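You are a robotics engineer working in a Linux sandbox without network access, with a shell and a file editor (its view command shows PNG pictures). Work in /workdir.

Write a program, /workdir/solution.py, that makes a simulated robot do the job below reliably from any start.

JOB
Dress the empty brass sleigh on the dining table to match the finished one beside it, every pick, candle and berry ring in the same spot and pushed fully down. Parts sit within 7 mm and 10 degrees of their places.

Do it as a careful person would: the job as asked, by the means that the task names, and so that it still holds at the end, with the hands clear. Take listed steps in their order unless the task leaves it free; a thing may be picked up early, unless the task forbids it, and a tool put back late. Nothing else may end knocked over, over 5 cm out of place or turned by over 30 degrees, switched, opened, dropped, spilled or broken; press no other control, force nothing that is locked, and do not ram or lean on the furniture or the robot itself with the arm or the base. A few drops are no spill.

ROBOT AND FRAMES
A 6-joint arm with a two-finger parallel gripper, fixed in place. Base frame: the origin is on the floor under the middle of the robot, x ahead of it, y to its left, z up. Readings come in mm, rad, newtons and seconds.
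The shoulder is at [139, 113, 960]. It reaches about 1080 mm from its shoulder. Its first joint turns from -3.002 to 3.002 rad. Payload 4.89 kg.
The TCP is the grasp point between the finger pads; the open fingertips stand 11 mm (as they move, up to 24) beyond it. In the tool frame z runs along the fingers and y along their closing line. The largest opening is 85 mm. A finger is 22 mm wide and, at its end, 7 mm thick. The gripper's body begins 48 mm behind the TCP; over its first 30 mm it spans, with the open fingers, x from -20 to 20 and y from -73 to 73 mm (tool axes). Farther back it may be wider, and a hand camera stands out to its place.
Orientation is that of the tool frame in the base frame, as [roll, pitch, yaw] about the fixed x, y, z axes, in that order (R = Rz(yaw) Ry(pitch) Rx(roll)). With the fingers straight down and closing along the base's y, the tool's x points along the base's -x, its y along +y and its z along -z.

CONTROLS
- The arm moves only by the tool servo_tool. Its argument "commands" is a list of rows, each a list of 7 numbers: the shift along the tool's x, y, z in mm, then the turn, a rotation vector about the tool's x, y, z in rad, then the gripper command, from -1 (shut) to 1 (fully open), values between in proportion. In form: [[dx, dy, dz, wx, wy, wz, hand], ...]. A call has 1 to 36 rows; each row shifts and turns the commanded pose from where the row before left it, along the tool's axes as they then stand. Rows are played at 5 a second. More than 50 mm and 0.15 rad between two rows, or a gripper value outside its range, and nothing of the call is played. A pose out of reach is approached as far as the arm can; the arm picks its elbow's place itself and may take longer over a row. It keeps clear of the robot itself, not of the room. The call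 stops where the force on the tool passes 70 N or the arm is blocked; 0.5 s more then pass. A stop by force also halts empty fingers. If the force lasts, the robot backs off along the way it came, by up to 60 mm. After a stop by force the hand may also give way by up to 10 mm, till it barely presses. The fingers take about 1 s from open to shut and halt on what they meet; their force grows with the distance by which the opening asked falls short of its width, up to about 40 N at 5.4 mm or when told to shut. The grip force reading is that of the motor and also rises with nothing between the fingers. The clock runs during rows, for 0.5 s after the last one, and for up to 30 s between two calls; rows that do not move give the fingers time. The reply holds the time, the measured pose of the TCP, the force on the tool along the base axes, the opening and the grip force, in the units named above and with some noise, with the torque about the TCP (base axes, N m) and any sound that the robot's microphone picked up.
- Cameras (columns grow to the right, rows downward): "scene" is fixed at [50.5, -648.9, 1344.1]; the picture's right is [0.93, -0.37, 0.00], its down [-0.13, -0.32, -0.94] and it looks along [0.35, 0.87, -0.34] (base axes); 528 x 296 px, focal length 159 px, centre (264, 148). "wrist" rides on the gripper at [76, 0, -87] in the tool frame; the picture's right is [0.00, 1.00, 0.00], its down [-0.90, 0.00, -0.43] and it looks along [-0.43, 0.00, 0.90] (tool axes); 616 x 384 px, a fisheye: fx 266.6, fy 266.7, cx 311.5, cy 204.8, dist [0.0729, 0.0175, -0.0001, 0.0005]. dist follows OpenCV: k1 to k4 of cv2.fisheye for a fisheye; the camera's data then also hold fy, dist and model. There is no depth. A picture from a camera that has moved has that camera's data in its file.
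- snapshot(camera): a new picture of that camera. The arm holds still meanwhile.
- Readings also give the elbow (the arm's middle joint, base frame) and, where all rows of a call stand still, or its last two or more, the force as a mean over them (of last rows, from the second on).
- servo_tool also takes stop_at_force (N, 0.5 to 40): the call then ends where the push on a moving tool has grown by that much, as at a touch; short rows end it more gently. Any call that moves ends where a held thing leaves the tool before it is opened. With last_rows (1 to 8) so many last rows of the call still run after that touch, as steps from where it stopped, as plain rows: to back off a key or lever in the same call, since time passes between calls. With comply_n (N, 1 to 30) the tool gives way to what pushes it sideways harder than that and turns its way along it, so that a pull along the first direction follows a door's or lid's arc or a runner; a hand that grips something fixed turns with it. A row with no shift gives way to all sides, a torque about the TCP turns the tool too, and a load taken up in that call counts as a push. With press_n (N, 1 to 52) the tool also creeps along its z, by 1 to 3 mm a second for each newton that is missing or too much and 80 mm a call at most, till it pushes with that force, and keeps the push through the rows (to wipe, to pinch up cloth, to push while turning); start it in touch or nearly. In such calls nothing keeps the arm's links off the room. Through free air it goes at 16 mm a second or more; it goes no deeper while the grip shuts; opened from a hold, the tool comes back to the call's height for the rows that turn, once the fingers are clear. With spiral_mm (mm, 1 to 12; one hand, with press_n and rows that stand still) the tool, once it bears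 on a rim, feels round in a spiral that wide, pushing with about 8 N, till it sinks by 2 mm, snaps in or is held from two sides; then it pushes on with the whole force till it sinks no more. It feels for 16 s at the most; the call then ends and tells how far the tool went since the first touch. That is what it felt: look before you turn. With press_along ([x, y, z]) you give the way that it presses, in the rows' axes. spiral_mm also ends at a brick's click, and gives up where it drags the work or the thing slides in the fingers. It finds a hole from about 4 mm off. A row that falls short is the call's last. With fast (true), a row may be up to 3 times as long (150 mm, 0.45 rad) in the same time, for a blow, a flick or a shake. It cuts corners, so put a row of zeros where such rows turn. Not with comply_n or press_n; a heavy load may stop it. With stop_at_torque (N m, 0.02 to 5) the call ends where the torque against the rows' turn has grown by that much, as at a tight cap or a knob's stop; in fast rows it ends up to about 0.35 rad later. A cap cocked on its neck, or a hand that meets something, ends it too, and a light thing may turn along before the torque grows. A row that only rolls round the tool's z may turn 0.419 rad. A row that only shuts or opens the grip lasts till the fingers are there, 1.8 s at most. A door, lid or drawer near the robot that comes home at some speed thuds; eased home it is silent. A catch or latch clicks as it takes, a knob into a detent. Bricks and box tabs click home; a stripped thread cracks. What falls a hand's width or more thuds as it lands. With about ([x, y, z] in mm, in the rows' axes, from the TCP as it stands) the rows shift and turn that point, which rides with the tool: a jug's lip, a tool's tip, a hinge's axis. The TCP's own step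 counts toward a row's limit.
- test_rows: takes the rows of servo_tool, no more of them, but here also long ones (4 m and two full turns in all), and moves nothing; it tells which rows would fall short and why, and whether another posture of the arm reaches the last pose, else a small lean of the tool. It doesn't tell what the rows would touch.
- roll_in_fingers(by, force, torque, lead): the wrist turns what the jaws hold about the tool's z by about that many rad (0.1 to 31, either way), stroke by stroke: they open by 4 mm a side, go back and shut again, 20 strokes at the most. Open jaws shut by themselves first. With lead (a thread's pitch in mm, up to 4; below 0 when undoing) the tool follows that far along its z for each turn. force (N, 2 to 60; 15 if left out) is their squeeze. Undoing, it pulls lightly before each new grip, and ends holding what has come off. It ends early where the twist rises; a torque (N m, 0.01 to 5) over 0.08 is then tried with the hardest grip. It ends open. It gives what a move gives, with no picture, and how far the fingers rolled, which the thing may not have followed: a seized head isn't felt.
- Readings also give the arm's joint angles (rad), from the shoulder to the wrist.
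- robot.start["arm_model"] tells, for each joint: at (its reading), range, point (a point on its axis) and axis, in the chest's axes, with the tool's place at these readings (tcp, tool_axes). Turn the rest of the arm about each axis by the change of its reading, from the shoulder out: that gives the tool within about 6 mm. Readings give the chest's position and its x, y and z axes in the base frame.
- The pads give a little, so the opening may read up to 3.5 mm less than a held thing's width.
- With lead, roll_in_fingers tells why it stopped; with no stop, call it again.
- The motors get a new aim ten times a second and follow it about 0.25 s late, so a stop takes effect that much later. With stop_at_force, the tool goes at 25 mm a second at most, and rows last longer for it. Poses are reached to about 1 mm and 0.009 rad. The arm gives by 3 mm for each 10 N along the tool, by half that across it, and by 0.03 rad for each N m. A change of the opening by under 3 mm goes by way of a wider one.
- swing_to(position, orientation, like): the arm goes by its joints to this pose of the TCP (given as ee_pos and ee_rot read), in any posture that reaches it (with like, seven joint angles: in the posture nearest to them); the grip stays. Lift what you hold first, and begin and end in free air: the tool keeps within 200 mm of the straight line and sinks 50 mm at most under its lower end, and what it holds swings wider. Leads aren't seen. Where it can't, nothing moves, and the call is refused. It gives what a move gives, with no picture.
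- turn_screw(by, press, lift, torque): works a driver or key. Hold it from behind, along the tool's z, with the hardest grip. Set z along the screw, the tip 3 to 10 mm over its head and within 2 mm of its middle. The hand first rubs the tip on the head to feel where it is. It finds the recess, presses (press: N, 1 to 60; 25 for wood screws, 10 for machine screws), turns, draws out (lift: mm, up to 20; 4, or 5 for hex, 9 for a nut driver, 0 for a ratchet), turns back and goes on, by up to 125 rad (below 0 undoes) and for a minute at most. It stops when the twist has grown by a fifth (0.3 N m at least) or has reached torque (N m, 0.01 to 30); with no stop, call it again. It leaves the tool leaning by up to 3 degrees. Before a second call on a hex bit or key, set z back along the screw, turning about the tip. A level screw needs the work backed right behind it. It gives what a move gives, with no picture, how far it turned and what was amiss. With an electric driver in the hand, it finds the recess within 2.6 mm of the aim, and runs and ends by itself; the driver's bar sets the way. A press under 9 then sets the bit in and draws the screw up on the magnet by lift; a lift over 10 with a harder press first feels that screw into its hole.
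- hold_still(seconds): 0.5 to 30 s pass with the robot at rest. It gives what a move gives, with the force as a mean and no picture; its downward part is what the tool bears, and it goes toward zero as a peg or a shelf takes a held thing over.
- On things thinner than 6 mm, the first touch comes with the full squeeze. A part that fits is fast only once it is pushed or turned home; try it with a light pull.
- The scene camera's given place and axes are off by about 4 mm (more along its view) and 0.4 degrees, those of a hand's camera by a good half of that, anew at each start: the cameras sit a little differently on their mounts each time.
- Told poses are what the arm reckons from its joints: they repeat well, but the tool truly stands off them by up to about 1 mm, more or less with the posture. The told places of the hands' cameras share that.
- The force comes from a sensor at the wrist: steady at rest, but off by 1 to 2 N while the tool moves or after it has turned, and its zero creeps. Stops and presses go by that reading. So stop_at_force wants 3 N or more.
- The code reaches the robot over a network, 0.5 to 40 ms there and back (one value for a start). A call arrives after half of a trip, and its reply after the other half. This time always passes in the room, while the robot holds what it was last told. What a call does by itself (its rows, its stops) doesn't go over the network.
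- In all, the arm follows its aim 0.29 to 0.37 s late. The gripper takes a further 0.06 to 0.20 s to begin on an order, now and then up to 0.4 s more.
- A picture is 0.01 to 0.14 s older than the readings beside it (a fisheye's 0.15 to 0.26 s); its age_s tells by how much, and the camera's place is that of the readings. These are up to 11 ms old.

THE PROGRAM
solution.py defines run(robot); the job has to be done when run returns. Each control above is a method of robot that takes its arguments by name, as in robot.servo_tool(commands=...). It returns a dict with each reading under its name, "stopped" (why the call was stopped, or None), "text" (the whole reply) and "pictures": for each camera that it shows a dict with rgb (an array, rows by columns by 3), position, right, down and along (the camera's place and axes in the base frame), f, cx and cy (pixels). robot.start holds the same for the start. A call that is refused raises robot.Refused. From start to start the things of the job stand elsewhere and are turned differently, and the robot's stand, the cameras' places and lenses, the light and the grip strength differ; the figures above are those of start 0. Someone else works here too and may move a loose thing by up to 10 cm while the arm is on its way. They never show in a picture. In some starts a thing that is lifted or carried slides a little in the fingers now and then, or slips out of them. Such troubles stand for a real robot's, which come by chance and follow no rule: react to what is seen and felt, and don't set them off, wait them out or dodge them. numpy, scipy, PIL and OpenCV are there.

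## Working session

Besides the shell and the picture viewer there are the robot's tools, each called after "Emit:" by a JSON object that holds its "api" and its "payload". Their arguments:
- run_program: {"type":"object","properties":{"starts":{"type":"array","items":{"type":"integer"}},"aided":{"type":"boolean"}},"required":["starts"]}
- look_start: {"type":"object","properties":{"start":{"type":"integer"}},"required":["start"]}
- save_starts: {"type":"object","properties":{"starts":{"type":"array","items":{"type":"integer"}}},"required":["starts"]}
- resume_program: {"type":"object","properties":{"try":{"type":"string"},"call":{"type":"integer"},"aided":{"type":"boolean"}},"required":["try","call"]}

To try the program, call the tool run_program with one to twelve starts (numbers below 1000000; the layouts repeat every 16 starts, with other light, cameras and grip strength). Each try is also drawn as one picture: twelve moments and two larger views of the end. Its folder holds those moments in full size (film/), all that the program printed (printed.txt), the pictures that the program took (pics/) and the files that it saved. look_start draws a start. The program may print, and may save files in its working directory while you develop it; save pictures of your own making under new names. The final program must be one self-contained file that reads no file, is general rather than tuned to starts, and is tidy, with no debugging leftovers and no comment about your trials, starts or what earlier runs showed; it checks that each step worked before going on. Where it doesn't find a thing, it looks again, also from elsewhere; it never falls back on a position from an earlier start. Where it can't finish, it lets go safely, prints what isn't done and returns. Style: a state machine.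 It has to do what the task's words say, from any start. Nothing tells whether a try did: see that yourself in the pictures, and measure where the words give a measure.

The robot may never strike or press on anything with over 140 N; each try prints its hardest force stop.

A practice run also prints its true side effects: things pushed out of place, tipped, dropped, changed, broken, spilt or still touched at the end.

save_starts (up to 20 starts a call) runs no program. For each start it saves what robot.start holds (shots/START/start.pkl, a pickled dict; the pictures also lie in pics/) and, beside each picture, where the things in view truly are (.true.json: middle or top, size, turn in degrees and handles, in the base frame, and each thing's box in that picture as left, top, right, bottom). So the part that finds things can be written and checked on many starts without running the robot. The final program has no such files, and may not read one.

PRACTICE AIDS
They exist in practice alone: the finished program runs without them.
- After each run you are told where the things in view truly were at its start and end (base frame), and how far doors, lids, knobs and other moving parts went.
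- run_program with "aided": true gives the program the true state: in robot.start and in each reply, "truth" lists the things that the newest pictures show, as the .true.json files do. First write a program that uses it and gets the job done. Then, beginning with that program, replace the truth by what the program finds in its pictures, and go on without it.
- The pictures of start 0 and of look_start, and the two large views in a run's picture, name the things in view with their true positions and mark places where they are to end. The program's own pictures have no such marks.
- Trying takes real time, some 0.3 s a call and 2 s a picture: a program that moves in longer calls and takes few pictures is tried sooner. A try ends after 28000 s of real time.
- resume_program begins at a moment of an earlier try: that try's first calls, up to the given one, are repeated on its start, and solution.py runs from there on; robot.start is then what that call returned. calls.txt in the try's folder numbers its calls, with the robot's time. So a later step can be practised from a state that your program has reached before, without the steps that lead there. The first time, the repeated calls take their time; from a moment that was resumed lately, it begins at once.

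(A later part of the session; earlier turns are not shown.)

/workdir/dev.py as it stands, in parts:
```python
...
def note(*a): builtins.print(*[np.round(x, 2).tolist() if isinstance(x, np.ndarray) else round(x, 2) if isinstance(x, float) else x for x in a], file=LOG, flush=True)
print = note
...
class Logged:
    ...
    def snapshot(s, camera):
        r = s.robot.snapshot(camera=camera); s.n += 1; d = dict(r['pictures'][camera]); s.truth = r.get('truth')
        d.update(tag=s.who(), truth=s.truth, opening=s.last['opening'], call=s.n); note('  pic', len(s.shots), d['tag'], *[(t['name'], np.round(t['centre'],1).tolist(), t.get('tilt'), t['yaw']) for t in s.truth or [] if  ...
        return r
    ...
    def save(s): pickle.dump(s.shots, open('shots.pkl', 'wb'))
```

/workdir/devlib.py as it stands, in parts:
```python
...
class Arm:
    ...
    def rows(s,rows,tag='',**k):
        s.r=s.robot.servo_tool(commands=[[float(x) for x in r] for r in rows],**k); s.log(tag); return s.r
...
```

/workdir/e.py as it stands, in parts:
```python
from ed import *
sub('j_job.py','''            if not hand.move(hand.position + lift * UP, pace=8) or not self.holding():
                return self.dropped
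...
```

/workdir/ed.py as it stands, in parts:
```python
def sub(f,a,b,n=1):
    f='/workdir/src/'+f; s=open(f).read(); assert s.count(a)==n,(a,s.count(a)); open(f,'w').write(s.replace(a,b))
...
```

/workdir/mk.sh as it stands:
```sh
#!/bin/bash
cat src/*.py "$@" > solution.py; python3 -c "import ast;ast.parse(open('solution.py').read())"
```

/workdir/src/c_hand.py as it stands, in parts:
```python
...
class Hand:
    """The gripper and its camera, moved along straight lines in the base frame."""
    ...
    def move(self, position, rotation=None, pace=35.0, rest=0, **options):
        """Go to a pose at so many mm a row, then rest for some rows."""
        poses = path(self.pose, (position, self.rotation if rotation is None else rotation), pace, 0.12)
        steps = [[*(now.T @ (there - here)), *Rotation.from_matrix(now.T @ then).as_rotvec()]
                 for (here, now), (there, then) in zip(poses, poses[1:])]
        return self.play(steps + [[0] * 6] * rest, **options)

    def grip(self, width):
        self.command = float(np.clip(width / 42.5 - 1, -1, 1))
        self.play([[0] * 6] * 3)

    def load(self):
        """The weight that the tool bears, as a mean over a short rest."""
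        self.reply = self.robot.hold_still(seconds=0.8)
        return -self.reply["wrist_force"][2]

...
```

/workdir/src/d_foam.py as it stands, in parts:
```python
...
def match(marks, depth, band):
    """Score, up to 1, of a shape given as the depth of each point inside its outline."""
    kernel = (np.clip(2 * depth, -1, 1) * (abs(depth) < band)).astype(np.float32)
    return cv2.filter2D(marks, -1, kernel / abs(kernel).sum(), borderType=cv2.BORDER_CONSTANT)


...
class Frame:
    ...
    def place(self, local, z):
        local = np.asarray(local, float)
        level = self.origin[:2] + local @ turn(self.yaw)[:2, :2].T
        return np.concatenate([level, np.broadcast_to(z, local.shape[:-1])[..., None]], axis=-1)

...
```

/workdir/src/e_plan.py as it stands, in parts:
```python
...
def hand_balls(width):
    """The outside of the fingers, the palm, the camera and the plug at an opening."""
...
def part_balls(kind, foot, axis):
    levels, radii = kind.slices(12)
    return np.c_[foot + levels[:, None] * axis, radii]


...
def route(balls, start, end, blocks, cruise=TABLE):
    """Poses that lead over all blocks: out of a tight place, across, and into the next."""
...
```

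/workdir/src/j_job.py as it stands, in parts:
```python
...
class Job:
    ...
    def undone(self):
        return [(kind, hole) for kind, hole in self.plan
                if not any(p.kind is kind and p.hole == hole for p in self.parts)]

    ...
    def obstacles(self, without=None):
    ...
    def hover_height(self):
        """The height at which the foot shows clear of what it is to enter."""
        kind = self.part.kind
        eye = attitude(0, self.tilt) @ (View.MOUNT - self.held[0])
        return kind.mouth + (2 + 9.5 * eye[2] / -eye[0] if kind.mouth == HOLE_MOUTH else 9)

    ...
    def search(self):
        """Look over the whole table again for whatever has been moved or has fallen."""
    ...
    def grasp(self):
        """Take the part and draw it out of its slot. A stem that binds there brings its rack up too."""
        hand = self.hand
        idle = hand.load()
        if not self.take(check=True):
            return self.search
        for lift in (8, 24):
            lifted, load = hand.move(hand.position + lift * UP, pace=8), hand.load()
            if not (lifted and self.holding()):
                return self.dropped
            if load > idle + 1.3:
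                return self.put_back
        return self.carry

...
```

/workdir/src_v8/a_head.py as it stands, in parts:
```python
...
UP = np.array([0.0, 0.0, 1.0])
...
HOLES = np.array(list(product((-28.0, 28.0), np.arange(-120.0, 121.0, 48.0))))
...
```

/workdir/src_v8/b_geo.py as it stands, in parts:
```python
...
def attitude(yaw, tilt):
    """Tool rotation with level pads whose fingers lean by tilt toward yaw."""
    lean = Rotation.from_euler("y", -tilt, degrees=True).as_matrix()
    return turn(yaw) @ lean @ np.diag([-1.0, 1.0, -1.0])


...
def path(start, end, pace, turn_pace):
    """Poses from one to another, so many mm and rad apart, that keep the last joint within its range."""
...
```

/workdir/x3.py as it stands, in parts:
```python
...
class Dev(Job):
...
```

```bash
cd /workdir && grep -n "" runs/038_start204/log.txt | cut -c1-260 | head -60; grep -A3 "STATE grasp" runs/038_start204/log.txt | grep -c load; grep "load<" runs/038_start204/log.txt | cut -c1-220
```

```text
1:RESUMED 296 grasp
2:STATE grasp cone 3 tries 0 @ 296
3:  # 297 load<grasp t 459.8 [719.0, -214.6, 876.8] [3.141, 0.522, 3.14] F [-0.3, 0.3, 0.2] T [-0.03, -0.03, 0.0] w 51.1 0.1  ['mean force: [-0.16, 0.22, 0.1]']
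4:  # 298 take<grasp t 460.6 [715.3, -214.7, 877.0] [-3.142, 0.523, 3.14] F [-0.1, 0.3, 0.5] T [-0.03, 0.01, -0.02] w 51.1 0.1  
5:  # 299 take<grasp t 463.4 [714.8, -213.9, 827.5] [3.142, 0.522, 3.14] F [-0.2, -0.2, -0.1] T [0.03, -0.03, 0.01] w 51.1 0.1  
6:  pic 0 take<grasp ('cone pick', [720.0, -214.0, 804.0], 0, -90.0)
7:sight_part take cone 0.63 [721.5, -212.6, 765.3] off 2.24
8:  # 301 grip<close t 465.4 [715.3, -214.4, 827.7] [3.142, 0.522, 3.14] F [-0.4, 0.1, -0.2] T [-0.03, -0.05, -0.01] w 34.7 39.0  ['mean force: [-0.3, -0.05, 0.01]']
9:  # 302 grasp<g t 466.4 [715.2, -214.5, 835.7] [3.141, 0.524, -3.141] F [-0.4, 0.1, -0.6] T [-0.01, -0.08, -0.01] w 34.7 38.7  
10:  # 303 load<grasp t 467.7 [715.1, -214.5, 835.5] [3.141, 0.524, 3.14] F [-0.1, -0.1, -0.5] T [0.03, -0.03, 0.01] w 34.7 38.6  ['mean force: [-0.19, 0.05, -0.62]']
11:  # 304 grasp<g t 469.2 [714.9, -214.0, 859.6] [-3.142, 0.522, 3.14] F [-0.3, 0.2, -0.4] T [-0.02, -0.05, -0.04] w 34.7 38.7  
12:  # 305 load<grasp t 470.5 [714.9, -214.0, 859.6] [-3.142, 0.522, 3.14] F [-0.4, 0.4, -0.7] T [-0.05, -0.08, -0.05] w 34.7 37.5  ['mean force: [-0.4, 0.32, -0.62]']
13:STATE carry cone 3 tries 0 tilt 30 lean [-0.5, 0.0, 0.0] held [26.79, 0.03, 56.58] @ 305
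14:  # 306 travel<carry t 471.6 [714.9, -214.3, 906.8] [-3.142, 0.522, 3.14] F [0.1, 0.5, -1.0] T [-0.06, -0.02, -0.04] w 34.7 39.0  
15:  # 307 travel<carry t 472.8 [803.8, -212.9, 906.2] [3.14, 0.524, -3.049] F [-0.5, 0.4, -0.5] T [-0.06, -0.09, -0.03] w 34.7 38.9  
16:  # 308 travel<carry t 474.0 [802.8, -213.5, 907.9] [3.14, 0.525, -3.051] F [-0.5, 0.4, -1.1] T [-0.04, -0.13, -0.03] w 34.7 38.9  ['mean force: [-0.49, 0.38, -0.7]']
17:  pic 1 carry<g ('cone pick', [808.0, -213.0, 885.0], 1, -85.0)
18:STATE align cone 3 tries 0 @ 309
19:  # 310 align<g t 475.9 [803.1, -213.3, 894.8] [3.14, 0.525, -3.051] F [0.1, -0.1, 0.2] T [0.03, 0.03, 0.03] w 34.7 39.1  ['mean force: [0.11, 0.07, 0.31]']
20:  pic 2 align<g ('cone pick', [808.0, -213.0, 872.0], 1, -85.0)
21:find_tip see_foot exp [808.56, -211.8, 832.73] hole [807.97, -212.87, 823.0] seen [808.97, -211.31, 832.73]
22:STATE insert cone 3 tries 0 tilt 30 lean [-0.5, 0.0, 0.0] held [26.4, 0.49, 56.81] @ 311
23:  # 312 set_down<insert t 477.8 [801.7, -213.4, 886.0] [3.14, 0.525, -3.051] F [0.4, -0.4, -0.1] T [0.04, 0.04, 0.03] w 34.7 38.5  
24:  # 313 set_down<insert t 480.1 [802.3, -214.3, 859.3] [3.141, 0.525, -3.049] F [1.2, -0.9, 0.6] T [-0.04, -0.04, 0.0] w 34.7 39.0 stopped in row 9: the force on the tool changed by as much as was asked; the commanded pose now lies on the row's line, as far
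25:STATE release cone 3 tries 0 tilt 30 lean [-0.5, 0.0, 0.0] held [26.4, 0.49, 56.81] @ 313
26:  # 314 release<g t 481.6 [802.1, -214.1, 859.2] [-3.138, 0.529, -3.047] F [1.5, -1.3, 5.4] T [-0.09, -0.08, -0.01] w 34.7 38.7  ['mean force: [1.55, -1.27, 5.43]']
27:  # 315 grip<let_go t 483.4 [802.1, -214.1, 859.3] [-3.137, 0.53, -3.047] F [0.3, 0.1, 0.0] T [0.0, 0.03, 0.0] w 41.2 0.1  ['mean force: [0.3, 0.05, 0.04]']
28:  # 316 let_go<release t 485.1 [802.0, -214.0, 887.0] [3.138, 0.526, -3.051] F [-0.1, 0.1, -0.5] T [0.0, -0.02, -0.02] w 41.2 0.2  
29:STATE verify cone 3 tries 0 @ 316
30:  pic 3 verify<g ('cone pick', [807.0, -214.0, 836.0], 0, -85.0)
31:sight_part verify cone 0.66 [805.97, -212.27, 798.0] off 2.06
32:STATE locate blue ball 4 tries 0 @ 317
33:  # 318 travel<locate t 486.8 [801.9, -213.8, 912.6] [3.138, 0.525, -3.052] F [-0.4, 0.4, -0.1] T [-0.04, -0.05, -0.05] w 41.2 0.1  
34:  # 319 travel<locate t 488.2 [720.1, -282.1, 913.3] [3.14, 0.525, 2.916] F [-0.1, -0.7, 0.3] T [0.08, 0.05, 0.04] w 41.2 0.0  
35:  # 320 travel<locate t 491.1 [721.1, -282.2, 870.0] [-3.142, 0.524, 2.918] F [-0.3, -0.1, 0.3] T [0.01, -0.02, 0.01] w 41.2 0.1  ['mean force: [-0.21, -0.08, 0.28]']
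36:  # 321 grip<locate t 492.7 [721.2, -282.2, 870.1] [-3.135, 0.518, 2.922] F [-0.5, 0.2, 0.0] T [-0.01, -0.08, 0.0] w 52.1 0.0  ['mean force: [-0.34, -0.07, 0.28]']
37:  pic 4 locate<g ('cone pick', [807.0, -214.0, 836.0], 0, -85.0)
38:sight_part locate blue ball 0.93 [723.0, -281.4, 765.3] off 2.24
39:STATE grasp blue ball 4 tries 0 @ 322
40:  # 323 load<grasp t 494.1 [721.2, -282.2, 870.1] [-3.135, 0.518, 2.922] F [-0.4, -0.2, 0.0] T [0.03, -0.06, 0.02] w 52.1 0.1  ['mean force: [-0.28, -0.02, 0.23]']
41:  # 324 take<grasp t 495.0 [717.4, -280.2, 870.5] [-3.133, 0.518, 2.922] F [0.0, 0.0, 0.0] T [0.0, -0.02, 0.0] w 52.1 0.2  
42:  # 325 take<grasp t 497.8 [716.9, -280.3, 825.1] [-3.133, 0.518, 2.922] F [-0.5, 0.4, 0.3] T [-0.04, -0.03, -0.02] w 52.1 0.0  
43:  pic 5 take<grasp ('cone pick', [807.0, -214.0, 836.0], 0, -85.0)
44:sight_part take blue ball 0.89 [725.5, -281.9, 765.3] off 2.55
45:  # 327 grip<close t 499.5 [716.9, -280.3, 825.2] [-3.135, 0.518, 2.922] F [-0.4, 0.3, 0.7] T [-0.03, -0.01, -0.02] w 35.6 40.0  ['mean force: [-0.51, 0.25, 0.58]']
46:  # 328 grasp<g t 500.6 [716.8, -280.1, 833.0] [-3.135, 0.518, 2.922] F [-0.5, -0.1, -0.2] T [-0.02, -0.06, 0.0] w 35.6 39.6  
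47:  # 329 load<grasp t 501.9 [716.9, -280.1, 833.2] [-3.135, 0.518, 2.922] F [-0.6, -0.3, -0.7] T [0.02, -0.12, 0.02] w 35.6 39.8  ['mean force: [-0.42, -0.11, -0.41]']
48:  # 330 grasp<g t 503.3 [716.8, -280.0, 857.6] [-3.133, 0.518, 2.922] F [-0.5, 0.0, 0.0] T [0.0, -0.04, -0.01] w 35.6 39.9  
49:  # 331 load<grasp t 504.6 [716.8, -280.1, 857.5] [-3.135, 0.518, 2.922] F [-0.6, 0.1, -0.2] T [-0.01, -0.08, -0.01] w 35.6 39.5  ['mean force: [-0.29, 0.17, -0.27]']
50:STATE carry blue ball 4 tries 0 tilt 30 lean [-0.5, 0.0, 0.0] held [24.5, 0.28, 54.98] @ 331
51:  # 332 travel<carry t 505.9 [716.9, -280.0, 935.0] [-3.133, 0.518, 2.922] F [0.1, 0.2, -0.5] T [-0.03, -0.02, -0.04] w 35.6 39.4  
52:  # 333 travel<carry t 508.8 [800.0, -170.1, 935.0] [3.141, 0.531, -2.18] F [0.0, 2.3, -3.1] T [-0.08, -0.2, -0.08] w 35.6 40.0  
53:  # 334 travel<carry t 511.0 [801.1, -170.8, 905.9] [3.14, 0.523, -2.18] F [-0.2, 0.4, 0.1] T [-0.05, 0.0, -0.03] w 35.6 39.7  ['mean force: [0.07, 0.35, -0.06]']
54:  pic 6 carry<g ('cone pick', [807.0, -214.0, 836.0], 0, -85.0)
55:STATE align blue ball 4 tries 0 @ 335
56:  # 336 align<g t 512.9 [800.5, -170.0, 891.8] [3.14, 0.523, -2.18] F [-0.3, -0.1, -0.1] T [0.01, -0.03, -0.01] w 35.6 40.3  ['mean force: [-0.11, -0.1, -0.24]']
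57:  pic 7 align<g ('cone pick', [807.0, -214.0, 836.0], 0, -85.0)
58:find_tip see_foot exp [803.71, -163.55, 832.62] hole [803.4, -164.8, 823.0] seen [802.42, -165.43, 832.62]
59:STATE insert blue ball 4 tries 0 tilt 30 lean [-0.5, 0.0, 0.0] held [26.47, 0.26, 53.84] @ 337
60:  # 338 set_down<insert t 514.5 [800.5, -168.9, 883.0] [3.14, 0.523, -2.18] F [0.2, 0.1, -0.3] T [-0.01, 0.01, 0.02] w 35.6 39.6  
5
  # 297 load<grasp t 459.8 [719.0, -214.6, 876.8] [3.141, 0.522, 3.14] F [-0.3, 0.3, 0.2] T [-0.03, -0.03, 0.0] w 51.1 0.1  ['mean force: [-0.16, 0.22, 0.1]']
  # 303 load<grasp t 467.7 [715.1, -214.5, 835.5] [3.141, 0.524, 3.14] F [-0.1, -0.1, -0.5] T [0.03, -0.03, 0.01] w 34.7 38.6  ['mean force: [-0.19, 0.05, -0.62]']
  # 305 load<grasp t 470.5 [714.9, -214.0, 859.6] [-3.142, 0.522, 3.14] F [-0.4, 0.4, -0.7] T [-0.05, -0.08, -0.05] w 34.7 37.5  ['mean force: [-0.4, 0.32, -0.62]']
  # 323 load<grasp t 494.1 [721.2, -282.2, 870.1] [-3.135, 0.518, 2.922] F [-0.4, -0.2, 0.0] T [0.03, -0.06, 0.02] w 52.1 0.1  ['mean force: [-0.28, -0.02, 0.23]']
  # 329 load<grasp t 501.9 [716.9, -280.1, 833.2] [-3.135, 0.518, 2.922] F [-0.6, -0.3, -0.7] T [0.02, -0.12, 0.02] w 35.6 39.8  ['mean force: [-0.42, -0.11, -0.41]']
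  # 331 load<grasp t 504.6 [716.8, -280.1, 857.5] [-3.135, 0.518, 2.922] F [-0.6, 0.1, -0.2] T [-0.01, -0.08, -0.01] w 35.6 39.5  ['mean force: [-0.29, 0.17, -0.27]']
  # 349 load<grasp t 532.5 [721.5, -349.6, 870.0] [3.142, 0.522, 3.057] F [-0.4, -0.2, -0.1] T [0.03, -0.06, 0.03] w 52.4 0.0  ['mean force: [-0.23, -0.18, 0.29]']
  # 355 load<grasp t 540.4 [714.6, -346.4, 833.7] [3.142, 0.522, 3.057] F [-0.7, -0.1, -0.2] T [-0.01, -0.08, 0.02] w 35.6 40.2  ['mean force: [-0.61, -0.11, -0.24]']
  # 357 load<grasp t 543.2 [714.8, -346.6, 857.9] [3.142, 0.522, 3.057] F [-0.4, 0.0, 0.0] T [0.01, -0.03, 0.0] w 35.6 39.4  ['mean force: [-0.67, 0.03, -0.1]']
  # 375 load<grasp t 571.4 [692.5, 50.4, 878.4] [3.134, 0.525, -2.225] F [-0.2, -0.1, 0.3] T [0.0, 0.02, 0.02] w 61.1 0.0  ['mean force: [0.13, -0.07, 0.16]']
  # 381 load<grasp t 579.4 [691.1, 45.4, 840.6] [3.135, 0.525, -2.225] F [-0.5, 0.1, -0.6] T [0.01, -0.1, -0.04] w 44.3 39.2  ['mean force: [-0.04, 0.21, -0.31]']
  # 383 load<grasp t 582.1 [691.2, 45.4, 865.2] [3.135, 0.525, -2.225] F [-0.1, 0.0, -0.8] T [0.02, -0.08, -0.02] w 44.3 39.6  ['mean force: [-0.01, -0.03, -0.53]']
  # 401 load<grasp t 612.6 [692.5, 129.0, 878.5] [3.14, 0.523, -2.587] F [0.2, 0.4, 0.3] T [-0.05, 0.06, 0.0] w 61.7 0.0  ['mean force: [0.23, 0.45, 0.08]']
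  # 407 load<grasp t 620.6 [686.4, 127.8, 840.8] [3.14, 0.524, -2.588] F [-0.1, 0.2, -0.3] T [-0.01, -0.02, -0.03] w 45.0 39.1  ['mean force: [-0.08, 0.1, -0.18]']
  # 409 load<grasp t 623.4 [686.1, 127.7, 865.0] [3.14, 0.524, -2.588] F [-0.3, 0.3, -0.7] T [-0.01, -0.07, -0.04] w 45.0 39.2  ['mean force: [-0.21, 0.19, -0.57]']
```

```bash
cd /workdir && cat > x9.py <<'E'
def run(robot):
    r=Logged(robot); h=Hand(r); h.command=-1.0
    def st():
        r.snapshot('wrist'); return [(t['name'][:9],np.round(t['centre'],1).tolist(),t.get('tilt'),t['yaw']) for t in r.truth if 'cone' in t['name'] or 'rail' in t['name'] or 'ball p' in t['name']]
    def say(): h.load(); builtins.print(h.position,h.opening,h.reply['stopped'],h.reply['wrist_force'],h.reply.get('mean force'),st())
    p=h.position; say(); builtins.print(h.reply.keys())
    for d in (8,24):
        h.move(h.position+d*UP,pace=8); say()
    h.move(p, pace=3, stop_at_force=10); say(); h.grip(51); say(); h.move(h.position+30*UP,pace=8); say()
    r.save()
E
./mk.sh dev.py x9.py
```

```text
(no output)
```

Emit:
{"api": "resume_program", "payload": {"try": "030_start204", "call": 294, "aided": true}}

```text
start 204: the program ran to its end; ended at 480 s after 17 calls; force stops 0; side effects: none; picture: runs/039_start204/film.png
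truly, at the start (base frame, mm): brass sleigh middle [838.0, -239.0, 822.0], turned -85.0 degrees; poinsettia pick middle [692.0, 130.0, 797.0], turned -89.0 degrees; poinsettia pick middle [694.0, 50.0, 797.0], turned -89.0 degrees; berry spike middle [767.0, 165.0, 835.0], turned -89.0 degrees; berry spike middle [770.0, 16.0, 835.0], turned -89.0 degrees; snowy fir pick middle [842.0, 167.0, 842.0], turned -89.0 degrees; short taper middle [768.0, 91.0, 819.0], turned -89.0 degrees; short taper middle [843.0, 93.0, 819.0], turned -89.0 degrees; snowy fir pick middle [846.0, 17.0, 842.0], turned -89.0 degrees; candle cup middle [720.0, -83.0, 790.0], turned -90.0 degrees; candle cup middle [720.0, -150.0, 790.0], turned -90.0 degrees; cone pick middle [720.0, -217.0, 804.0], turned -90.0 degrees; ball pick middle [720.0, -284.0, 800.0], turned -90.0 degrees; ball pick middle [720.0, -351.0, 800.0], turned -90.0 degrees; reindeer pick middle [720.0, -419.0, 813.0], turned -90.0 degrees; berry ring middle [756.0, -496.0, 765.0], turned -100.0 degrees
truly, at the end (base frame, mm): brass sleigh middle [838.0, -238.0, 822.0], turned -85.0 degrees; poinsettia pick middle [694.0, 50.0, 797.0], turned -89.0 degrees; berry spike middle [863.0, -208.0, 868.0], turned -126.0 degrees; berry spike middle [870.0, -258.0, 868.0], turned -112.0 degrees; snowy fir pick middle [855.0, -116.0, 874.0], turned -69.0 degrees; short taper middle [872.0, -304.0, 881.0], turned -107.0 degrees; short taper middle [859.0, -161.0, 881.0], turned -97.0 degrees; snowy fir pick middle [876.0, -355.0, 875.0], turned -157.0 degrees; candle cup middle [859.0, -162.0, 822.0], turned -97.0 degrees; cone pick middle [721.0, -213.0, 805.0], turned -90.0 degrees; ball pick middle [720.0, -282.0,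 800.0], turned -90.0 degrees; ball pick middle [720.0, -349.0, 800.0], turned -90.0 degrees; reindeer pick middle [821.0, -359.0, 846.0], turned -84.0 degrees; berry ring middle [857.0, -161.0, 852.0], turned -113.0 degrees; pick rail middle [720.0, -248.0, 772.0], turned -90.0 degrees; pick block middle [768.0, 91.0, 774.0], turned -89.0 degrees
[ 715.7 -212.1  827.7] 35.3 None [-0.2, 0.4, 0.9] [-0.36, 0.35, 0.81] [('cone pick', [720.0, -213.0, 805.0], 3, -90.0), ('ball pick', [720.0, -281.0, 800.0], 0, -90.0), ('ball pick', [720.0, -348.0, 800.0], 0, -90.0), ('pick rail', [720.0, -248.0, 772.0], 0, -90.0)]
dict_keys(['stopped', 'text', 't', 'ee_pos', 'ee_rot', 'wrist_force', 'mean force', 'wrist_torque', 'opening', 'grip_force', 'joint angles', 'elbow', 'chest position', 'chest axes', 'truth', 'pictures'])
[ 715.7 -212.   835.5] 35.3 None [0.0, 0.1, -0.3] [-0.15, -0.02, -0.44] [('cone pick', [720.0, -213.0, 812.0], 3, -90.0), ('ball pick', [720.0, -282.0, 800.0], 0, -90.0), ('ball pick', [720.0, -349.0, 800.0], 0, -90.0), ('pick rail', [720.0, -248.0, 772.0], 0, -90.0)]
[ 715.1 -211.7  859.4] 35.3 None [0.0, 0.1, -0.8] [-0.17, 0.15, -0.44] [('cone pick', [720.0, -213.0, 836.0], 3, -90.0), ('ball pick', [720.0, -282.0, 800.0], 0, -90.0), ('ball pick', [720.0, -349.0, 800.0], 0, -90.0), ('pick rail', [720.0, -248.0, 772.0], 0, -90.0)]
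[ 715.5 -212.2  828.9] 35.3 None [0.3, -0.9, 0.9] [0.03, -0.67, 1.36] [('cone pick', [720.0, -213.0, 805.0], 3, -90.0), ('ball pick', [720.0, -282.0, 800.0], 0, -90.0), ('ball pick', [720.0, -349.0, 800.0], 0, -90.0), ('pick rail', [720.0, -248.0, 772.0], 0, -90.0)]
[ 715.4 -212.3  827.6] 51.1 None [0.2, 0.1, 0.1] [0.03, 0.06, 0.18] [('cone pick', [721.0, -213.0, 805.0], 2, -90.0), ('ball pick', [720.0, -282.0, 800.0], 0, -90.0), ('ball pick', [720.0, -349.0, 800.0], 0, -90.0), ('pick rail', [720.0, -248.0, 772.0], 0, -90.0)]
[ 715.3 -212.1  857.9] 51.1 None [0.1, -0.2, -0.2] [0.04, -0.19, -0.15] [('cone pick', [721.0, -213.0, 805.0], 2, -90.0), ('ball pick', [720.0, -282.0, 800.0], 0, -90.0), ('ball pick', [720.0, -349.0, 800.0], 0, -90.0), ('pick rail', [720.0, -248.0, 772.0], 0, -90.0)]
```

Emit:
{"api": "resume_program", "payload": {"try": "030_start204", "call": 295, "aided": true}}

```text
start 204: the program ran to its end; ended at 482 s after 17 calls; force stops 0; side effects: none; picture: runs/040_start204/film.png
truly, at the start (base frame, mm): brass sleigh middle [838.0, -239.0, 822.0], turned -85.0 degrees; poinsettia pick middle [692.0, 130.0, 797.0], turned -89.0 degrees; poinsettia pick middle [694.0, 50.0, 797.0], turned -89.0 degrees; berry spike middle [767.0, 165.0, 835.0], turned -89.0 degrees; berry spike middle [770.0, 16.0, 835.0], turned -89.0 degrees; snowy fir pick middle [842.0, 167.0, 842.0], turned -89.0 degrees; short taper middle [768.0, 91.0, 819.0], turned -89.0 degrees; short taper middle [843.0, 93.0, 819.0], turned -89.0 degrees; snowy fir pick middle [846.0, 17.0, 842.0], turned -89.0 degrees; candle cup middle [720.0, -83.0, 790.0], turned -90.0 degrees; candle cup middle [720.0, -150.0, 790.0], turned -90.0 degrees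; cone pick middle [720.0, -217.0, 804.0], turned -90.0 degrees; ball pick middle [720.0, -284.0, 800.0], turned -90.0 degrees; ball pick middle [720.0, -351.0, 800.0], turned -90.0 degrees; reindeer pick middle [720.0, -419.0, 813.0], turned -90.0 degrees; berry ring middle [756.0, -496.0, 765.0], turned -100.0 degrees
truly, at the end (base frame, mm): brass sleigh middle [838.0, -238.0, 822.0], turned -85.0 degrees; poinsettia pick middle [694.0, 50.0, 797.0], turned -89.0 degrees; berry spike middle [863.0, -208.0, 868.0], turned -126.0 degrees; berry spike middle [870.0, -258.0, 868.0], turned -112.0 degrees; snowy fir pick middle [855.0, -116.0, 874.0], turned -69.0 degrees; short taper middle [872.0, -304.0, 881.0], turned -107.0 degrees; short taper middle [859.0, -161.0, 881.0], turned -97.0 degrees; snowy fir pick middle [876.0, -355.0, 875.0], turned -157.0 degrees; candle cup middle [859.0, -162.0, 822.0], turned -97.0 degrees; candle cup middle [872.0, -305.0, 822.0], turned -83.0 degrees; cone pick middle [743.0, -401.0, 775.0], turned 120.0 degrees; ball pick middle [713.0, -279.0, 800.0], turned -98.0 degrees; ball pick middle [704.0, -346.0, 800.0], turned -98.0 degrees; reindeer pick middle [821.0, -359.0, 846.0], turned -84.0 degrees; berry ring middle [857.0, -161.0, 852.0], turned -113.0 degrees; pick rail middle [717.0, -246.0, 772.0], turned -98.0 degrees
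[ 715.6 -212.1  859.2] 35.3 None [-0.2, -0.2, -3.6] [-0.29, 0.02, -3.78] [('cone pick', [720.0, -213.0, 836.0], 3, -90.0), ('ball pick', [708.0, -282.0, 823.0], 7, -98.0), ('ball pick', [699.0, -348.0, 819.0], 8, -98.0), ('pick rail', [716.0, -247.0, 798.0], 5, -98.0)]
dict_keys(['stopped', 'text', 't', 'ee_pos', 'ee_rot', 'wrist_force', 'mean force', 'wrist_torque', 'opening', 'grip_force', 'joint angles', 'elbow', 'chest position', 'chest axes', 'truth', 'pictures'])
[ 716.1 -212.1  867.5] 35.3 None [-0.2, 0.0, -3.6] [-0.29, 0.24, -3.8] [('cone pick', [721.0, -213.0, 844.0], 3, -90.0), ('ball pick', [709.0, -283.0, 828.0], 8, -98.0), ('ball pick', [700.0, -349.0, 822.0], 8, -98.0), ('pick rail', [716.0, -247.0, 803.0], 6, -98.0)]
[ 715.2 -211.8  891. ] 35.3 None [-0.4, 0.2, -4.0] [-0.42, 0.15, -3.67] [('cone pick', [720.0, -213.0, 868.0], 3, -90.0), ('ball pick', [709.0, -283.0, 846.0], 10, -97.0), ('ball pick', [701.0, -349.0, 837.0], 10, -97.0), ('pick rail', [716.0, -246.0, 823.0], 8, -97.0)]
[ 715.5 -212.8  861. ] 35.3 None [0.2, 0.0, -0.2] [0.08, 0.02, -0.16] [('cone pick', [720.0, -214.0, 838.0], 3, -90.0), ('ball pick', [713.0, -279.0, 800.0], 0, -98.0), ('ball pick', [704.0, -346.0, 800.0], 0, -98.0), ('pick rail', [717.0, -246.0, 772.0], 0, -98.0)]
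[ 715.2 -212.9  859.8] 51.1 None [0.2, -0.3, 0.4] [0.1, -0.36, 0.04] [('cone pick', [725.0, -221.0, 822.0], 13, -98.0), ('ball pick', [713.0, -279.0, 800.0], 0, -98.0), ('ball pick', [704.0, -346.0, 800.0], 0, -98.0), ('pick rail', [717.0, -246.0, 772.0], 0, -98.0)]
[ 715.7 -212.8  890.1] 51.1 None [0.3, -0.1, -0.3] [0.29, 0.01, -0.12] [('ball pick', [713.0, -279.0, 800.0], 0, -98.0), ('ball pick', [704.0, -346.0, 800.0], 0, -98.0), ('pick rail', [717.0, -246.0, 772.0], 0, -98.0)]
```

```bash
cd /workdir && python3 - <<'E'
from ed import *
sub('c_hand.py','-self.reply["wrist_force"][2]','-self.reply["mean force"][2]')
sub('j_job.py','idle + 1.3','idle + 1.5')
E
cat x5.py; cat lg.sh; cat > xl.py <<'E'
LIMIT=1500
E
cat > x7b.py <<'E'
# let go of some parts shortly after they are lifted
RNG=np.random.default_rng()
def _setup(s):
    s.todo=['candle cup','taper']+list(RNG.choice(['berry spike','fir','reindeer','cone','blue ball','gold ball','poinsettia','berry ring'],1,replace=False)); note('TODO',s.todo)
_carry=Dev.carry
def _drop(s):
    h=s.hand; k=s.part.kind
    if k.name not in s.todo or (k.count==2 and sum(q is k for q,_ in s.undone())==2 and RNG.random()<.5): return _carry(s)
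    s.todo.remove(k.name)
    rotation = attitude(s.place_yaw, s.tilt)
    end = s.sleigh.place(HOLES[s.hole], s.hover_height() + 14) - rotation @ s.held[0], rotation
    balls=np.vstack([hand_balls(h.opening), part_balls(k,*s.held)])
    poses=[h.pose]+route(balls,h.pose,end,s.obstacles(s.part))
    fine=[p for a,b in zip(poses,poses[1:]) for p in path(a,b,20,.12)[1:]]
    n=RNG.integers(0,min(6,len(fine)-1)); rows=[]; now=h.pose
    for i,p in enumerate(fine[:n+1]):
        rows.append([*(now[1].T@(p[0]-now[0])),*Rotation.from_matrix(now[1].T@p[1]).as_rotvec(),-1 if i<n else (k.width+8)/42.5-1]); now=p
    h.reply=h.robot.servo_tool(commands=[[float(x) for x in r] for r in rows]); h.grip(k.width+8)
    note('INJECT',k.name,h.position,n,len(fine)); h.move(h.position+20*UP)
    return s.dropped
Dev.setup=_setup; Dev.carry=_drop
E
./mk.sh dev.py x3.py xl.py x7b.py
```

```text
_take=Job.take
def take(s,check=False):
    ok=_take(s,check)
    if ok and check:
        h=s.hand; pos,rot=h.position,h.rotation; k=s.part.kind
        dz=0 if k is RING else RNG.choice([-5.5,5.5]); a=RNG.choice([-10,-5,0,5,10]); note('INJECT',k.name,dz,a)
        h.grip(k.width+8); h.move(pos+rot[:,2]*dz+(2*UP if k is RING and a else 0),rot@Rotation.from_euler('y',a,degrees=True).as_matrix(),pace=3,rest=1,stop_at_force=4); h.grip(0)
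    return ok
RNG=np.random.default_rng()
Dev.take=take
#!/bin/bash
# lg.sh RUN from-pattern nlines : compact log
awk -v p="$2" '$0~p{f=1} f{print}' runs/$1/log.txt | grep -v "^track\|  pic\|^\[{" | sed -e 's/stopped in row [0-9]*: the force on the tool changed.*/STOP/' -e "s/\['mean force.*\]'\]//" -e 's/ T \[[^]]*\]//' -e 's/\[-\?3\.1[0-9]*, /[/' | cut -c1-${4:-170} | head -$3
```

Emit:
{"api": "run_program", "payload": {"starts": [100,101,102,103,104,105], "aided": true}}

```text
start 100: the program ran to its end; ended at 918 s after 588 calls; force stops 0; side effects: none; picture: runs/041_start100/film.png
truly, at the start (base frame, mm): brass sleigh middle [756.0, -258.0, 822.0], turned -91.0 degrees; poinsettia pick middle [650.0, 117.0, 797.0], turned -98.0 degrees; poinsettia pick middle [639.0, 38.0, 797.0], turned -98.0 degrees; berry spike middle [730.0, 141.0, 835.0], turned -98.0 degrees; berry spike middle [709.0, -7.0, 835.0], turned -98.0 degrees; snowy fir pick middle [804.0, 131.0, 842.0], turned -98.0 degrees; short taper middle [719.0, 68.0, 819.0], turned -98.0 degrees; short taper middle [793.0, 58.0, 819.0], turned -98.0 degrees; snowy fir pick middle [784.0, -18.0, 842.0], turned -98.0 degrees; candle cup middle [652.0, -99.0, 790.0], turned -90.0 degrees; candle cup middle [652.0, -166.0, 790.0], turned -90.0 degrees; cone pick middle [652.0, -233.0, 804.0], turned -90.0 degrees; ball pick middle [652.0, -300.0, 800.0], turned -90.0 degrees; ball pick middle [653.0, -367.0, 800.0], turned -90.0 degrees; reindeer pick middle [653.0, -435.0, 813.0], turned -90.0 degrees; berry ring middle [671.0, -511.0, 765.0], turned -59.0 degrees
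truly, at the end (base frame, mm): brass sleigh middle [756.0, -259.0, 822.0], turned -91.0 degrees; poinsettia pick middle [731.0, -135.0, 830.0], turned -91.0 degrees; poinsettia pick middle [728.0, -279.0, 830.0], turned -87.0 degrees; berry spike middle [784.0, -232.0, 868.0], turned -138.0 degrees; berry spike middle [785.0, -281.0, 868.0], turned -127.0 degrees; snowy fir pick middle [788.0, -138.0, 875.0], turned -123.0 degrees; short taper middle [783.0, -329.0, 881.0], turned -153.0 degrees; short taper middle [793.0, 58.0, 819.0], turned -98.0 degrees; snowy fir pick middle [780.0, -378.0, 874.0], turned 170.0 degrees; candle cup middle [783.0, -329.0, 822.0], turned -136.0 degrees; candle cup middle [685.0, -191.0, 783.0], turned -67.0 degrees; cone pick middle [729.0, -231.0, 836.0], turned -96.0 degrees; ball pick middle [730.0, -183.0, 832.0], turned -31.0 degrees; ball pick middle [727.0, -327.0, 832.0], turned -141.0 degrees; reindeer pick middle [726.0, -376.0, 845.0], turned -77.0 degrees; berry ring middle [671.0, -511.0, 765.0], turned -59.0 degrees
done [('candle cup', 10), ('taper', 10), ('berry ring', 10)] put_:e cup drop:e cup sear retr:e cup put_:fir drop:ndeer sear put_:cone sear retr:e cup misses 0 t 918.1

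start 101: the program ran to its end; ended at 2044 s after 1149 calls; force stops 0; side effects: none; picture: runs/041_start101/film.png
truly, at the start (base frame, mm): brass sleigh middle [855.0, -216.0, 822.0], turned -102.0 degrees; poinsettia pick middle [735.0, 191.0, 797.0], turned -95.0 degrees; poinsettia pick middle [729.0, 111.0, 797.0], turned -95.0 degrees; berry spike middle [814.0, 219.0, 835.0], turned -95.0 degrees; berry spike middle [801.0, 70.0, 835.0], turned -95.0 degrees; snowy fir pick middle [889.0, 213.0, 842.0], turned -95.0 degrees; short taper middle [807.0, 145.0, 819.0], turned -95.0 degrees; short taper middle [882.0, 139.0, 819.0], turned -95.0 degrees; snowy fir pick middle [877.0, 63.0, 842.0], turned -95.0 degrees; candle cup middle [712.0, -79.0, 790.0], turned -89.0 degrees; candle cup middle [714.0, -146.0, 790.0], turned -89.0 degrees; cone pick middle [715.0, -213.0, 804.0], turned -89.0 degrees; ball pick middle [717.0, -280.0, 800.0], turned -89.0 degrees; ball pick middle [718.0, -347.0, 800.0], turned -89.0 degrees; reindeer pick middle [720.0, -415.0, 813.0], turned -89.0 degrees; berry ring middle [737.0, -492.0, 765.0], turned 57.0 degrees
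truly, at the end (base frame, mm): brass sleigh middle [855.0, -216.0, 822.0], turned -102.0 degrees; poinsettia pick middle [853.0, -90.0, 830.0], turned -102.0 degrees; poinsettia pick middle [824.0, -231.0, 830.0], turned -117.0 degrees; berry spike middle [888.0, -197.0, 868.0], turned -149.0 degrees; berry spike middle [880.0, -243.0, 868.0], turned -137.0 degrees; snowy fir pick middle [908.0, -99.0, 875.0], turned -134.0 degrees; short taper middle [868.0, -289.0, 881.0], turned -102.0 degrees; short taper middle [881.0, 139.0, 819.0], turned -94.0 degrees; snowy fir pick middle [859.0, -338.0, 874.0], turned -178.0 degrees; candle cup middle [743.0, -566.0, 784.0], turned 130.0 degrees; candle cup middle [869.0, -289.0, 822.0], turned -96.0 degrees; cone pick middle [833.0, -184.0, 836.0], turned -97.0 degrees; ball pick middle [843.0, -137.0, 832.0], turned -34.0 degrees; ball pick middle [814.0, -278.0, 832.0], turned -147.0 degrees; reindeer pick middle [804.0, -326.0, 845.0], turned -103.0 degrees; berry ring middle [867.0, -289.0, 852.0], turned 22.0 degrees
done [('candle cup', 10), ('taper', 10), ('berry ring', 10), ('reindeer', 0)] drop:e cup sear retr:e cup lay_:e cup sear retr:e cup lay_:e cup sear retr:e cup lay_:e cup sear retr:e cup lay_:e cup sear retr:e cup lay_:e cup sear drop:taper sear put_:taper stra:taper lay_:taper sear retr:taper lay_:taper sear retr:taper lay_:taper sear retr:taper lay_:taper sear retr:taper prob: ball adju:ettia sear misses 1 t 2044.1

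start 102: the program ran to its end; ended at 2243 s after 1240 calls; force stops 0; side effects: none; picture: runs/041_start102/film.png
truly, at the start (base frame, mm): brass sleigh middle [810.0, -288.0, 822.0], turned -86.0 degrees; poinsettia pick middle [675.0, 61.0, 797.0], turned -79.0 degrees; poinsettia pick middle [690.0, -18.0, 797.0], turned -79.0 degrees; berry spike middle [744.0, 108.0, 835.0], turned -79.0 degrees; berry spike middle [771.0, -39.0, 835.0], turned -79.0 degrees; snowy fir pick middle [818.0, 122.0, 842.0], turned -79.0 degrees; short taper middle [756.0, 35.0, 819.0], turned -79.0 degrees; short taper middle [830.0, 49.0, 819.0], turned -79.0 degrees; snowy fir pick middle [845.0, -26.0, 842.0], turned -79.0 degrees; candle cup middle [652.0, -126.0, 790.0], turned -85.0 degrees; candle cup middle [658.0, -193.0, 790.0], turned -85.0 degrees; cone pick middle [665.0, -260.0, 804.0], turned -85.0 degrees; ball pick middle [671.0, -327.0, 800.0], turned -85.0 degrees; ball pick middle [677.0, -393.0, 800.0], turned -85.0 degrees; reindeer pick middle [684.0, -462.0, 813.0], turned -85.0 degrees; berry ring middle [707.0, -537.0, 765.0], turned -88.0 degrees
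truly, at the end (base frame, mm): brass sleigh middle [812.0, -289.0, 822.0], turned -86.0 degrees; poinsettia pick middle [776.0, -168.0, 830.0], turned -87.0 degrees; poinsettia pick middle [786.0, -311.0, 830.0], turned -87.0 degrees; berry spike middle [837.0, -262.0, 868.0], turned -101.0 degrees; berry spike middle [844.0, -309.0, 868.0], turned -102.0 degrees; snowy fir pick middle [835.0, -162.0, 874.0], turned -101.0 degrees; short taper middle [845.0, -356.0, 881.0], turned -109.0 degrees; short taper middle [830.0, 49.0, 819.0], turned -79.0 degrees; snowy fir pick middle [846.0, -406.0, 874.0], turned -147.0 degrees; candle cup middle [844.0, -356.0, 822.0], turned -104.0 degrees; candle cup middle [719.0, -265.0, 773.0], turned 150.0 degrees; cone pick middle [783.0, -264.0, 836.0], turned -81.0 degrees; ball pick middle [780.0, -215.0, 832.0], turned -21.0 degrees; ball pick middle [820.0, -95.0, 773.0], turned -29.0 degrees; reindeer pick middle [793.0, -409.0, 846.0], turned -87.0 degrees; berry ring middle [707.0, -537.0, 765.0], turned -88.0 degrees
done [('candle cup', 10), ('taper', 10), ('berry ring', 10), ('gold ball', 1)] drop:e cup sear retr:e cup prob:ndeer prob: ball drop: ball sear retr: ball lay_: ball sear retr: ball sear retr: ball lay_: ball sear retr: ball sear retr:e cup foll:e cup lay_:e cup sear retr:e cup lay_:e cup sear retr:e cup lay_:e cup sear retr:e cup foll:e cup stra:e cup prob:e cup stra:e cup prob:e cup stra:e cup sear retr: ball sear retr: ball sear retr: ball sear retr: ball sear misses 6 t 2242.5

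start 103: the program ran to its end; ended at 970 s after 643 calls; force stops 0; side effects: none; picture: runs/041_start103/film.png
truly, at the start (base frame, mm): brass sleigh middle [857.0, -232.0, 822.0], turned -86.0 degrees; poinsettia pick middle [739.0, 65.0, 797.0], turned -99.0 degrees; berry spike middle [832.0, 165.0, 835.0], turned -99.0 degrees; berry spike middle [808.0, 18.0, 835.0], turned -99.0 degrees; snowy fir pick middle [906.0, 153.0, 842.0], turned -99.0 degrees; short taper middle [819.0, 92.0, 819.0], turned -99.0 degrees; short taper middle [893.0, 80.0, 819.0], turned -99.0 degrees; snowy fir pick middle [882.0, 5.0, 842.0], turned -99.0 degrees; candle cup middle [696.0, -109.0, 790.0], turned -88.0 degrees; candle cup middle [699.0, -176.0, 790.0], turned -88.0 degrees; cone pick middle [701.0, -243.0, 804.0], turned -88.0 degrees; ball pick middle [703.0, -310.0, 800.0], turned -88.0 degrees; ball pick middle [706.0, -377.0, 800.0], turned -88.0 degrees; reindeer pick middle [708.0, -445.0, 813.0], turned -88.0 degrees; berry ring middle [706.0, -507.0, 765.0], turned 167.0 degrees; berry ring middle [681.0, -628.0, 765.0], turned 73.0 degrees
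truly, at the end (base frame, mm): brass sleigh middle [857.0, -232.0, 822.0], turned -86.0 degrees; poinsettia pick middle [831.0, -255.0, 830.0], turned -87.0 degrees; poinsettia pick middle [785.0, -65.0, 774.0], turned 147.0 degrees; berry spike middle [883.0, -204.0, 868.0], turned -134.0 degrees; berry spike middle [886.0, -251.0, 868.0], turned -122.0 degrees; snowy fir pick middle [877.0, -109.0, 874.0], turned -117.0 degrees; short taper middle [890.0, -299.0, 881.0], turned -104.0 degrees; short taper middle [893.0, 80.0, 819.0], turned -99.0 degrees; snowy fir pick middle [893.0, -347.0, 875.0], turned -180.0 degrees; candle cup middle [688.0, 22.0, 773.0], turned -165.0 degrees; candle cup middle [890.0, -299.0, 822.0], turned -70.0 degrees; cone pick middle [826.0, -208.0, 837.0], turned -78.0 degrees; ball pick middle [823.0, -159.0, 832.0], turned -16.0 degrees; ball pick middle [835.0, -302.0, 832.0], turned -130.0 degrees; reindeer pick middle [838.0, -351.0, 845.0], turned -86.0 degrees; berry ring middle [706.0, -507.0, 765.0], turned 167.0 degrees
done [('candle cup', 10), ('taper', 10), ('berry ring', 10), ('poinsettia', 5)] put_:e cup drop:e cup sear retr:e cup drop:taper sear prob:cone drop:ettia sear retr:ettia sear retr:e cup retr:ettia misses 1 t 970.1

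start 104: the program ran to its end; ended at 1367 s after 917 calls; force stops 0; side effects: none; picture: runs/041_start104/film.png
truly, at the start (base frame, mm): brass sleigh middle [904.0, -220.0, 822.0], turned -93.0 degrees; poinsettia pick middle [809.0, 150.0, 797.0], turned -90.0 degrees; poinsettia pick middle [809.0, 70.0, 797.0], turned -90.0 degrees; berry spike middle [885.0, 185.0, 835.0], turned -90.0 degrees; berry spike middle [885.0, 35.0, 835.0], turned -90.0 degrees; snowy fir pick middle [960.0, 185.0, 842.0], turned -90.0 degrees; short taper middle [884.0, 111.0, 819.0], turned -90.0 degrees; short taper middle [959.0, 111.0, 819.0], turned -90.0 degrees; snowy fir pick middle [960.0, 35.0, 842.0], turned -90.0 degrees; candle cup middle [764.0, -33.0, 790.0], turned -91.0 degrees; candle cup middle [763.0, -100.0, 790.0], turned -91.0 degrees; cone pick middle [762.0, -167.0, 804.0], turned -91.0 degrees; ball pick middle [761.0, -234.0, 800.0], turned -91.0 degrees; ball pick middle [760.0, -301.0, 800.0], turned -91.0 degrees; reindeer pick middle [760.0, -369.0, 813.0], turned -91.0 degrees; berry ring middle [748.0, -489.0, 765.0], turned -24.0 degrees
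truly, at the end (base frame, mm): brass sleigh middle [904.0, -220.0, 822.0], turned -93.0 degrees; poinsettia pick middle [883.0, -96.0, 830.0], turned -94.0 degrees; poinsettia pick middle [875.0, -240.0, 830.0], turned -90.0 degrees; berry spike middle [935.0, -197.0, 868.0], turned -133.0 degrees; berry spike middle [930.0, -244.0, 868.0], turned -120.0 degrees; snowy fir pick middle [941.0, -97.0, 874.0], turned -78.0 degrees; short taper middle [925.0, -290.0, 881.0], turned -126.0 degrees; short taper middle [936.0, -147.0, 881.0], turned 69.0 degrees; snowy fir pick middle [923.0, -341.0, 874.0], turned -164.0 degrees; candle cup middle [936.0, -147.0, 822.0], turned -108.0 degrees; candle cup middle [927.0, -291.0, 823.0], turned -78.0 degrees; cone pick middle [877.0, -192.0, 836.0], turned -96.0 degrees; ball pick middle [880.0, -145.0, 832.0], turned -36.0 degrees; ball pick middle [871.0, -288.0, 832.0], turned -150.0 degrees; reindeer pick middle [869.0, -337.0, 845.0], turned -94.0 degrees; berry ring middle [935.0, -147.0, 852.0], turned 17.0 degrees
done [('reindeer', 0)] drop:e cup sear put_:e cup put_:taper drop:taper sear retr:taper lay_:taper sear retr:taper drop: ball sear put_:ettia sear misses 1 t 1366.7

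start 105: the program ran to its end; ended at 1345 s after 856 calls; force stops 0; side effects: sl cup on the floor; picture: runs/041_start105/film.png
truly, at the start (base frame, mm): brass sleigh middle [799.0, -346.0, 822.0], turned -86.0 degrees; poinsettia pick middle [653.0, 75.0, 797.0], turned -85.0 degrees; poinsettia pick middle [660.0, -5.0, 797.0], turned -85.0 degrees; berry spike middle [726.0, 115.0, 835.0], turned -85.0 degrees; berry spike middle [739.0, -34.0, 835.0], turned -85.0 degrees; snowy fir pick middle [801.0, 122.0, 842.0], turned -85.0 degrees; short taper middle [732.0, 41.0, 819.0], turned -85.0 degrees; short taper middle [806.0, 48.0, 819.0], turned -85.0 degrees; snowy fir pick middle [814.0, -27.0, 842.0], turned -85.0 degrees; candle cup middle [662.0, -109.0, 790.0], turned -87.0 degrees; candle cup middle [666.0, -176.0, 790.0], turned -87.0 degrees; cone pick middle [669.0, -243.0, 804.0], turned -87.0 degrees; ball pick middle [672.0, -309.0, 800.0], turned -87.0 degrees; ball pick middle [676.0, -376.0, 800.0], turned -87.0 degrees; reindeer pick middle [679.0, -445.0, 813.0], turned -87.0 degrees; berry ring middle [682.0, -577.0, 765.0], turned -83.0 degrees
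truly, at the end (base frame, mm): brass sleigh middle [799.0, -346.0, 822.0], turned -86.0 degrees; poinsettia pick middle [762.0, -226.0, 830.0], turned -87.0 degrees; poinsettia pick middle [772.0, -369.0, 830.0], turned -86.0 degrees; berry spike middle [826.0, -319.0, 868.0], turned -127.0 degrees; berry spike middle [830.0, -367.0, 868.0], turned -113.0 degrees; snowy fir pick middle [818.0, -223.0, 875.0], turned -111.0 degrees; short taper middle [831.0, -413.0, 881.0], turned -108.0 degrees; short taper middle [806.0, 48.0, 819.0], turned -85.0 degrees; snowy fir pick middle [834.0, -463.0, 874.0], turned -158.0 degrees; candle cup middle [335.0, -808.0, 13.0], turned 75.0 degrees; candle cup middle [831.0, -414.0, 822.0], turned -132.0 degrees; cone pick middle [724.0, -424.0, 778.0], turned 16.0 degrees; ball pick middle [765.0, -274.0, 832.0], turned -79.0 degrees; ball pick middle [776.0, -417.0, 832.0], turned -143.0 degrees; reindeer pick middle [779.0, -466.0, 845.0], turned -86.0 degrees; berry ring middle [682.0, -577.0, 765.0], turned -83.0 degrees
done [('candle cup', 10), ('taper', 10), ('berry ring', 10), ('cone', 3)] put_:e cup drop:e cup sear drop:cone sear stra:cone sear retr:cone misses 1 t 1344.8
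```

```bash
cd /workdir; python3 - <<'E'
import glob,re,collections
import numpy as np
D=collections.defaultdict(list)
for f in sorted(glob.glob('runs/041*/log.txt')):
    cur=None
    for l in open(f):
        m=re.match(r"STATE (\w+) (.*?) (\d+|None) tries",l)
        if m:
            if cur and len(cur[1])>1: D[cur[0]].append((np.round(np.array(cur[1][1:])-cur[1][0],2).tolist(),cur[1][0],f[9:17],m[1]))
            cur=(m[2],[]) if m[1]=='grasp' else None
        m=re.search(r"load<grasp.*mean force: \[(.*?)\]",l)
        if m and cur: cur[1].append(-float(m[1].split(',')[2]))
for k,v in D.items():
    print(k,' '.join(f"{x[0]}{'*'+x[2] if x[3]=='put_back' else ''}" for x in v))
E
```

```text
candle cup [1.66]*start100 [0.29, 0.76] [0.7, 0.93] [0.22, 0.17] [0.7, 0.89] [1.16, 1.06] [0.9, 1.05] [1.58]*start103 [1.3, 1.83]*start103 [0.66, 0.9] [1.63]*start103 [1.82]*start103 [0.15, 0.92] [1.07, 1.07] [1.52]*start104 [1.59]*start104 [0.52, 0.17] [0.06, 0.28] [1.7]*start105 [0.04, 0.59] [1.09, 1.17]
taper [1.06, 0.7] [0.19, 0.15] [1.9]*start101 [0.06, 0.25] [1.03, 1.15] [1.44, 1.2] [1.11, 1.29] [1.56]*start104 [1.53]*start104 [0.4, 0.56] [1.38, 1.08] [0.24, 0.49]
berry ring [0.46, 0.49] [0.34, -0.22] [0.48, 0.68] [0.72, 0.71] [1.0, 1.17] [1.19, 0.85] [0.4, 0.85]
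berry spike [-0.32, -0.21] [0.86, 0.52] [1.0, 0.82] [-0.16, 0.09] [0.29, 0.53] [0.57, 0.44] [-0.28, 0.46] [-0.25, -0.3] [0.78, 0.63] [-0.28, -0.3] [0.33, 0.47] [1.16, 1.33]
fir [1.9]*start100 [0.82, 1.05] [1.17, 0.81] [0.39, 0.61] [0.68, 0.61] [0.48, 0.71] [0.08, 0.12] [0.13, 0.31] [0.58, 0.07] [0.5, 0.18] [0.79, 0.57] [0.79, 1.17] [1.0, 1.25]
reindeer [0.24, 0.92] [1.22, 0.58] [0.77, 0.49] [0.63, 0.29] [0.45, 0.36] [-0.47, 0.02] [0.28, -0.11]
cone [1.51]*start100 [0.85, 0.87] [0.52, 0.98] [0.37, 0.7] [-1.22, -1.0] [0.37, 0.34] [0.5, 0.19] [-0.52, -0.77]
blue ball [0.06, -0.32] [0.3, 0.2] [0.78, 0.3] [0.36, 0.33] [1.23, 0.84] [0.8, 0.92]
gold ball [1.21, 0.41] [1.02, 0.39] [0.55, 0.37] [0.27, 0.5] [1.0, 0.95] [0.39, 0.41] [1.1, 0.7]
poinsettia [0.32, 0.84] [0.34, 0.54] [0.25, 0.32] [0.16, 0.59] [-0.6, -0.36] [0.35, 0.22] [0.35, 0.68] [0.25, -0.3] [2.05]*start104 [0.67, 0.9] [0.72, 1.26] [0.87, 0.91] [0.69, 0.79]
```

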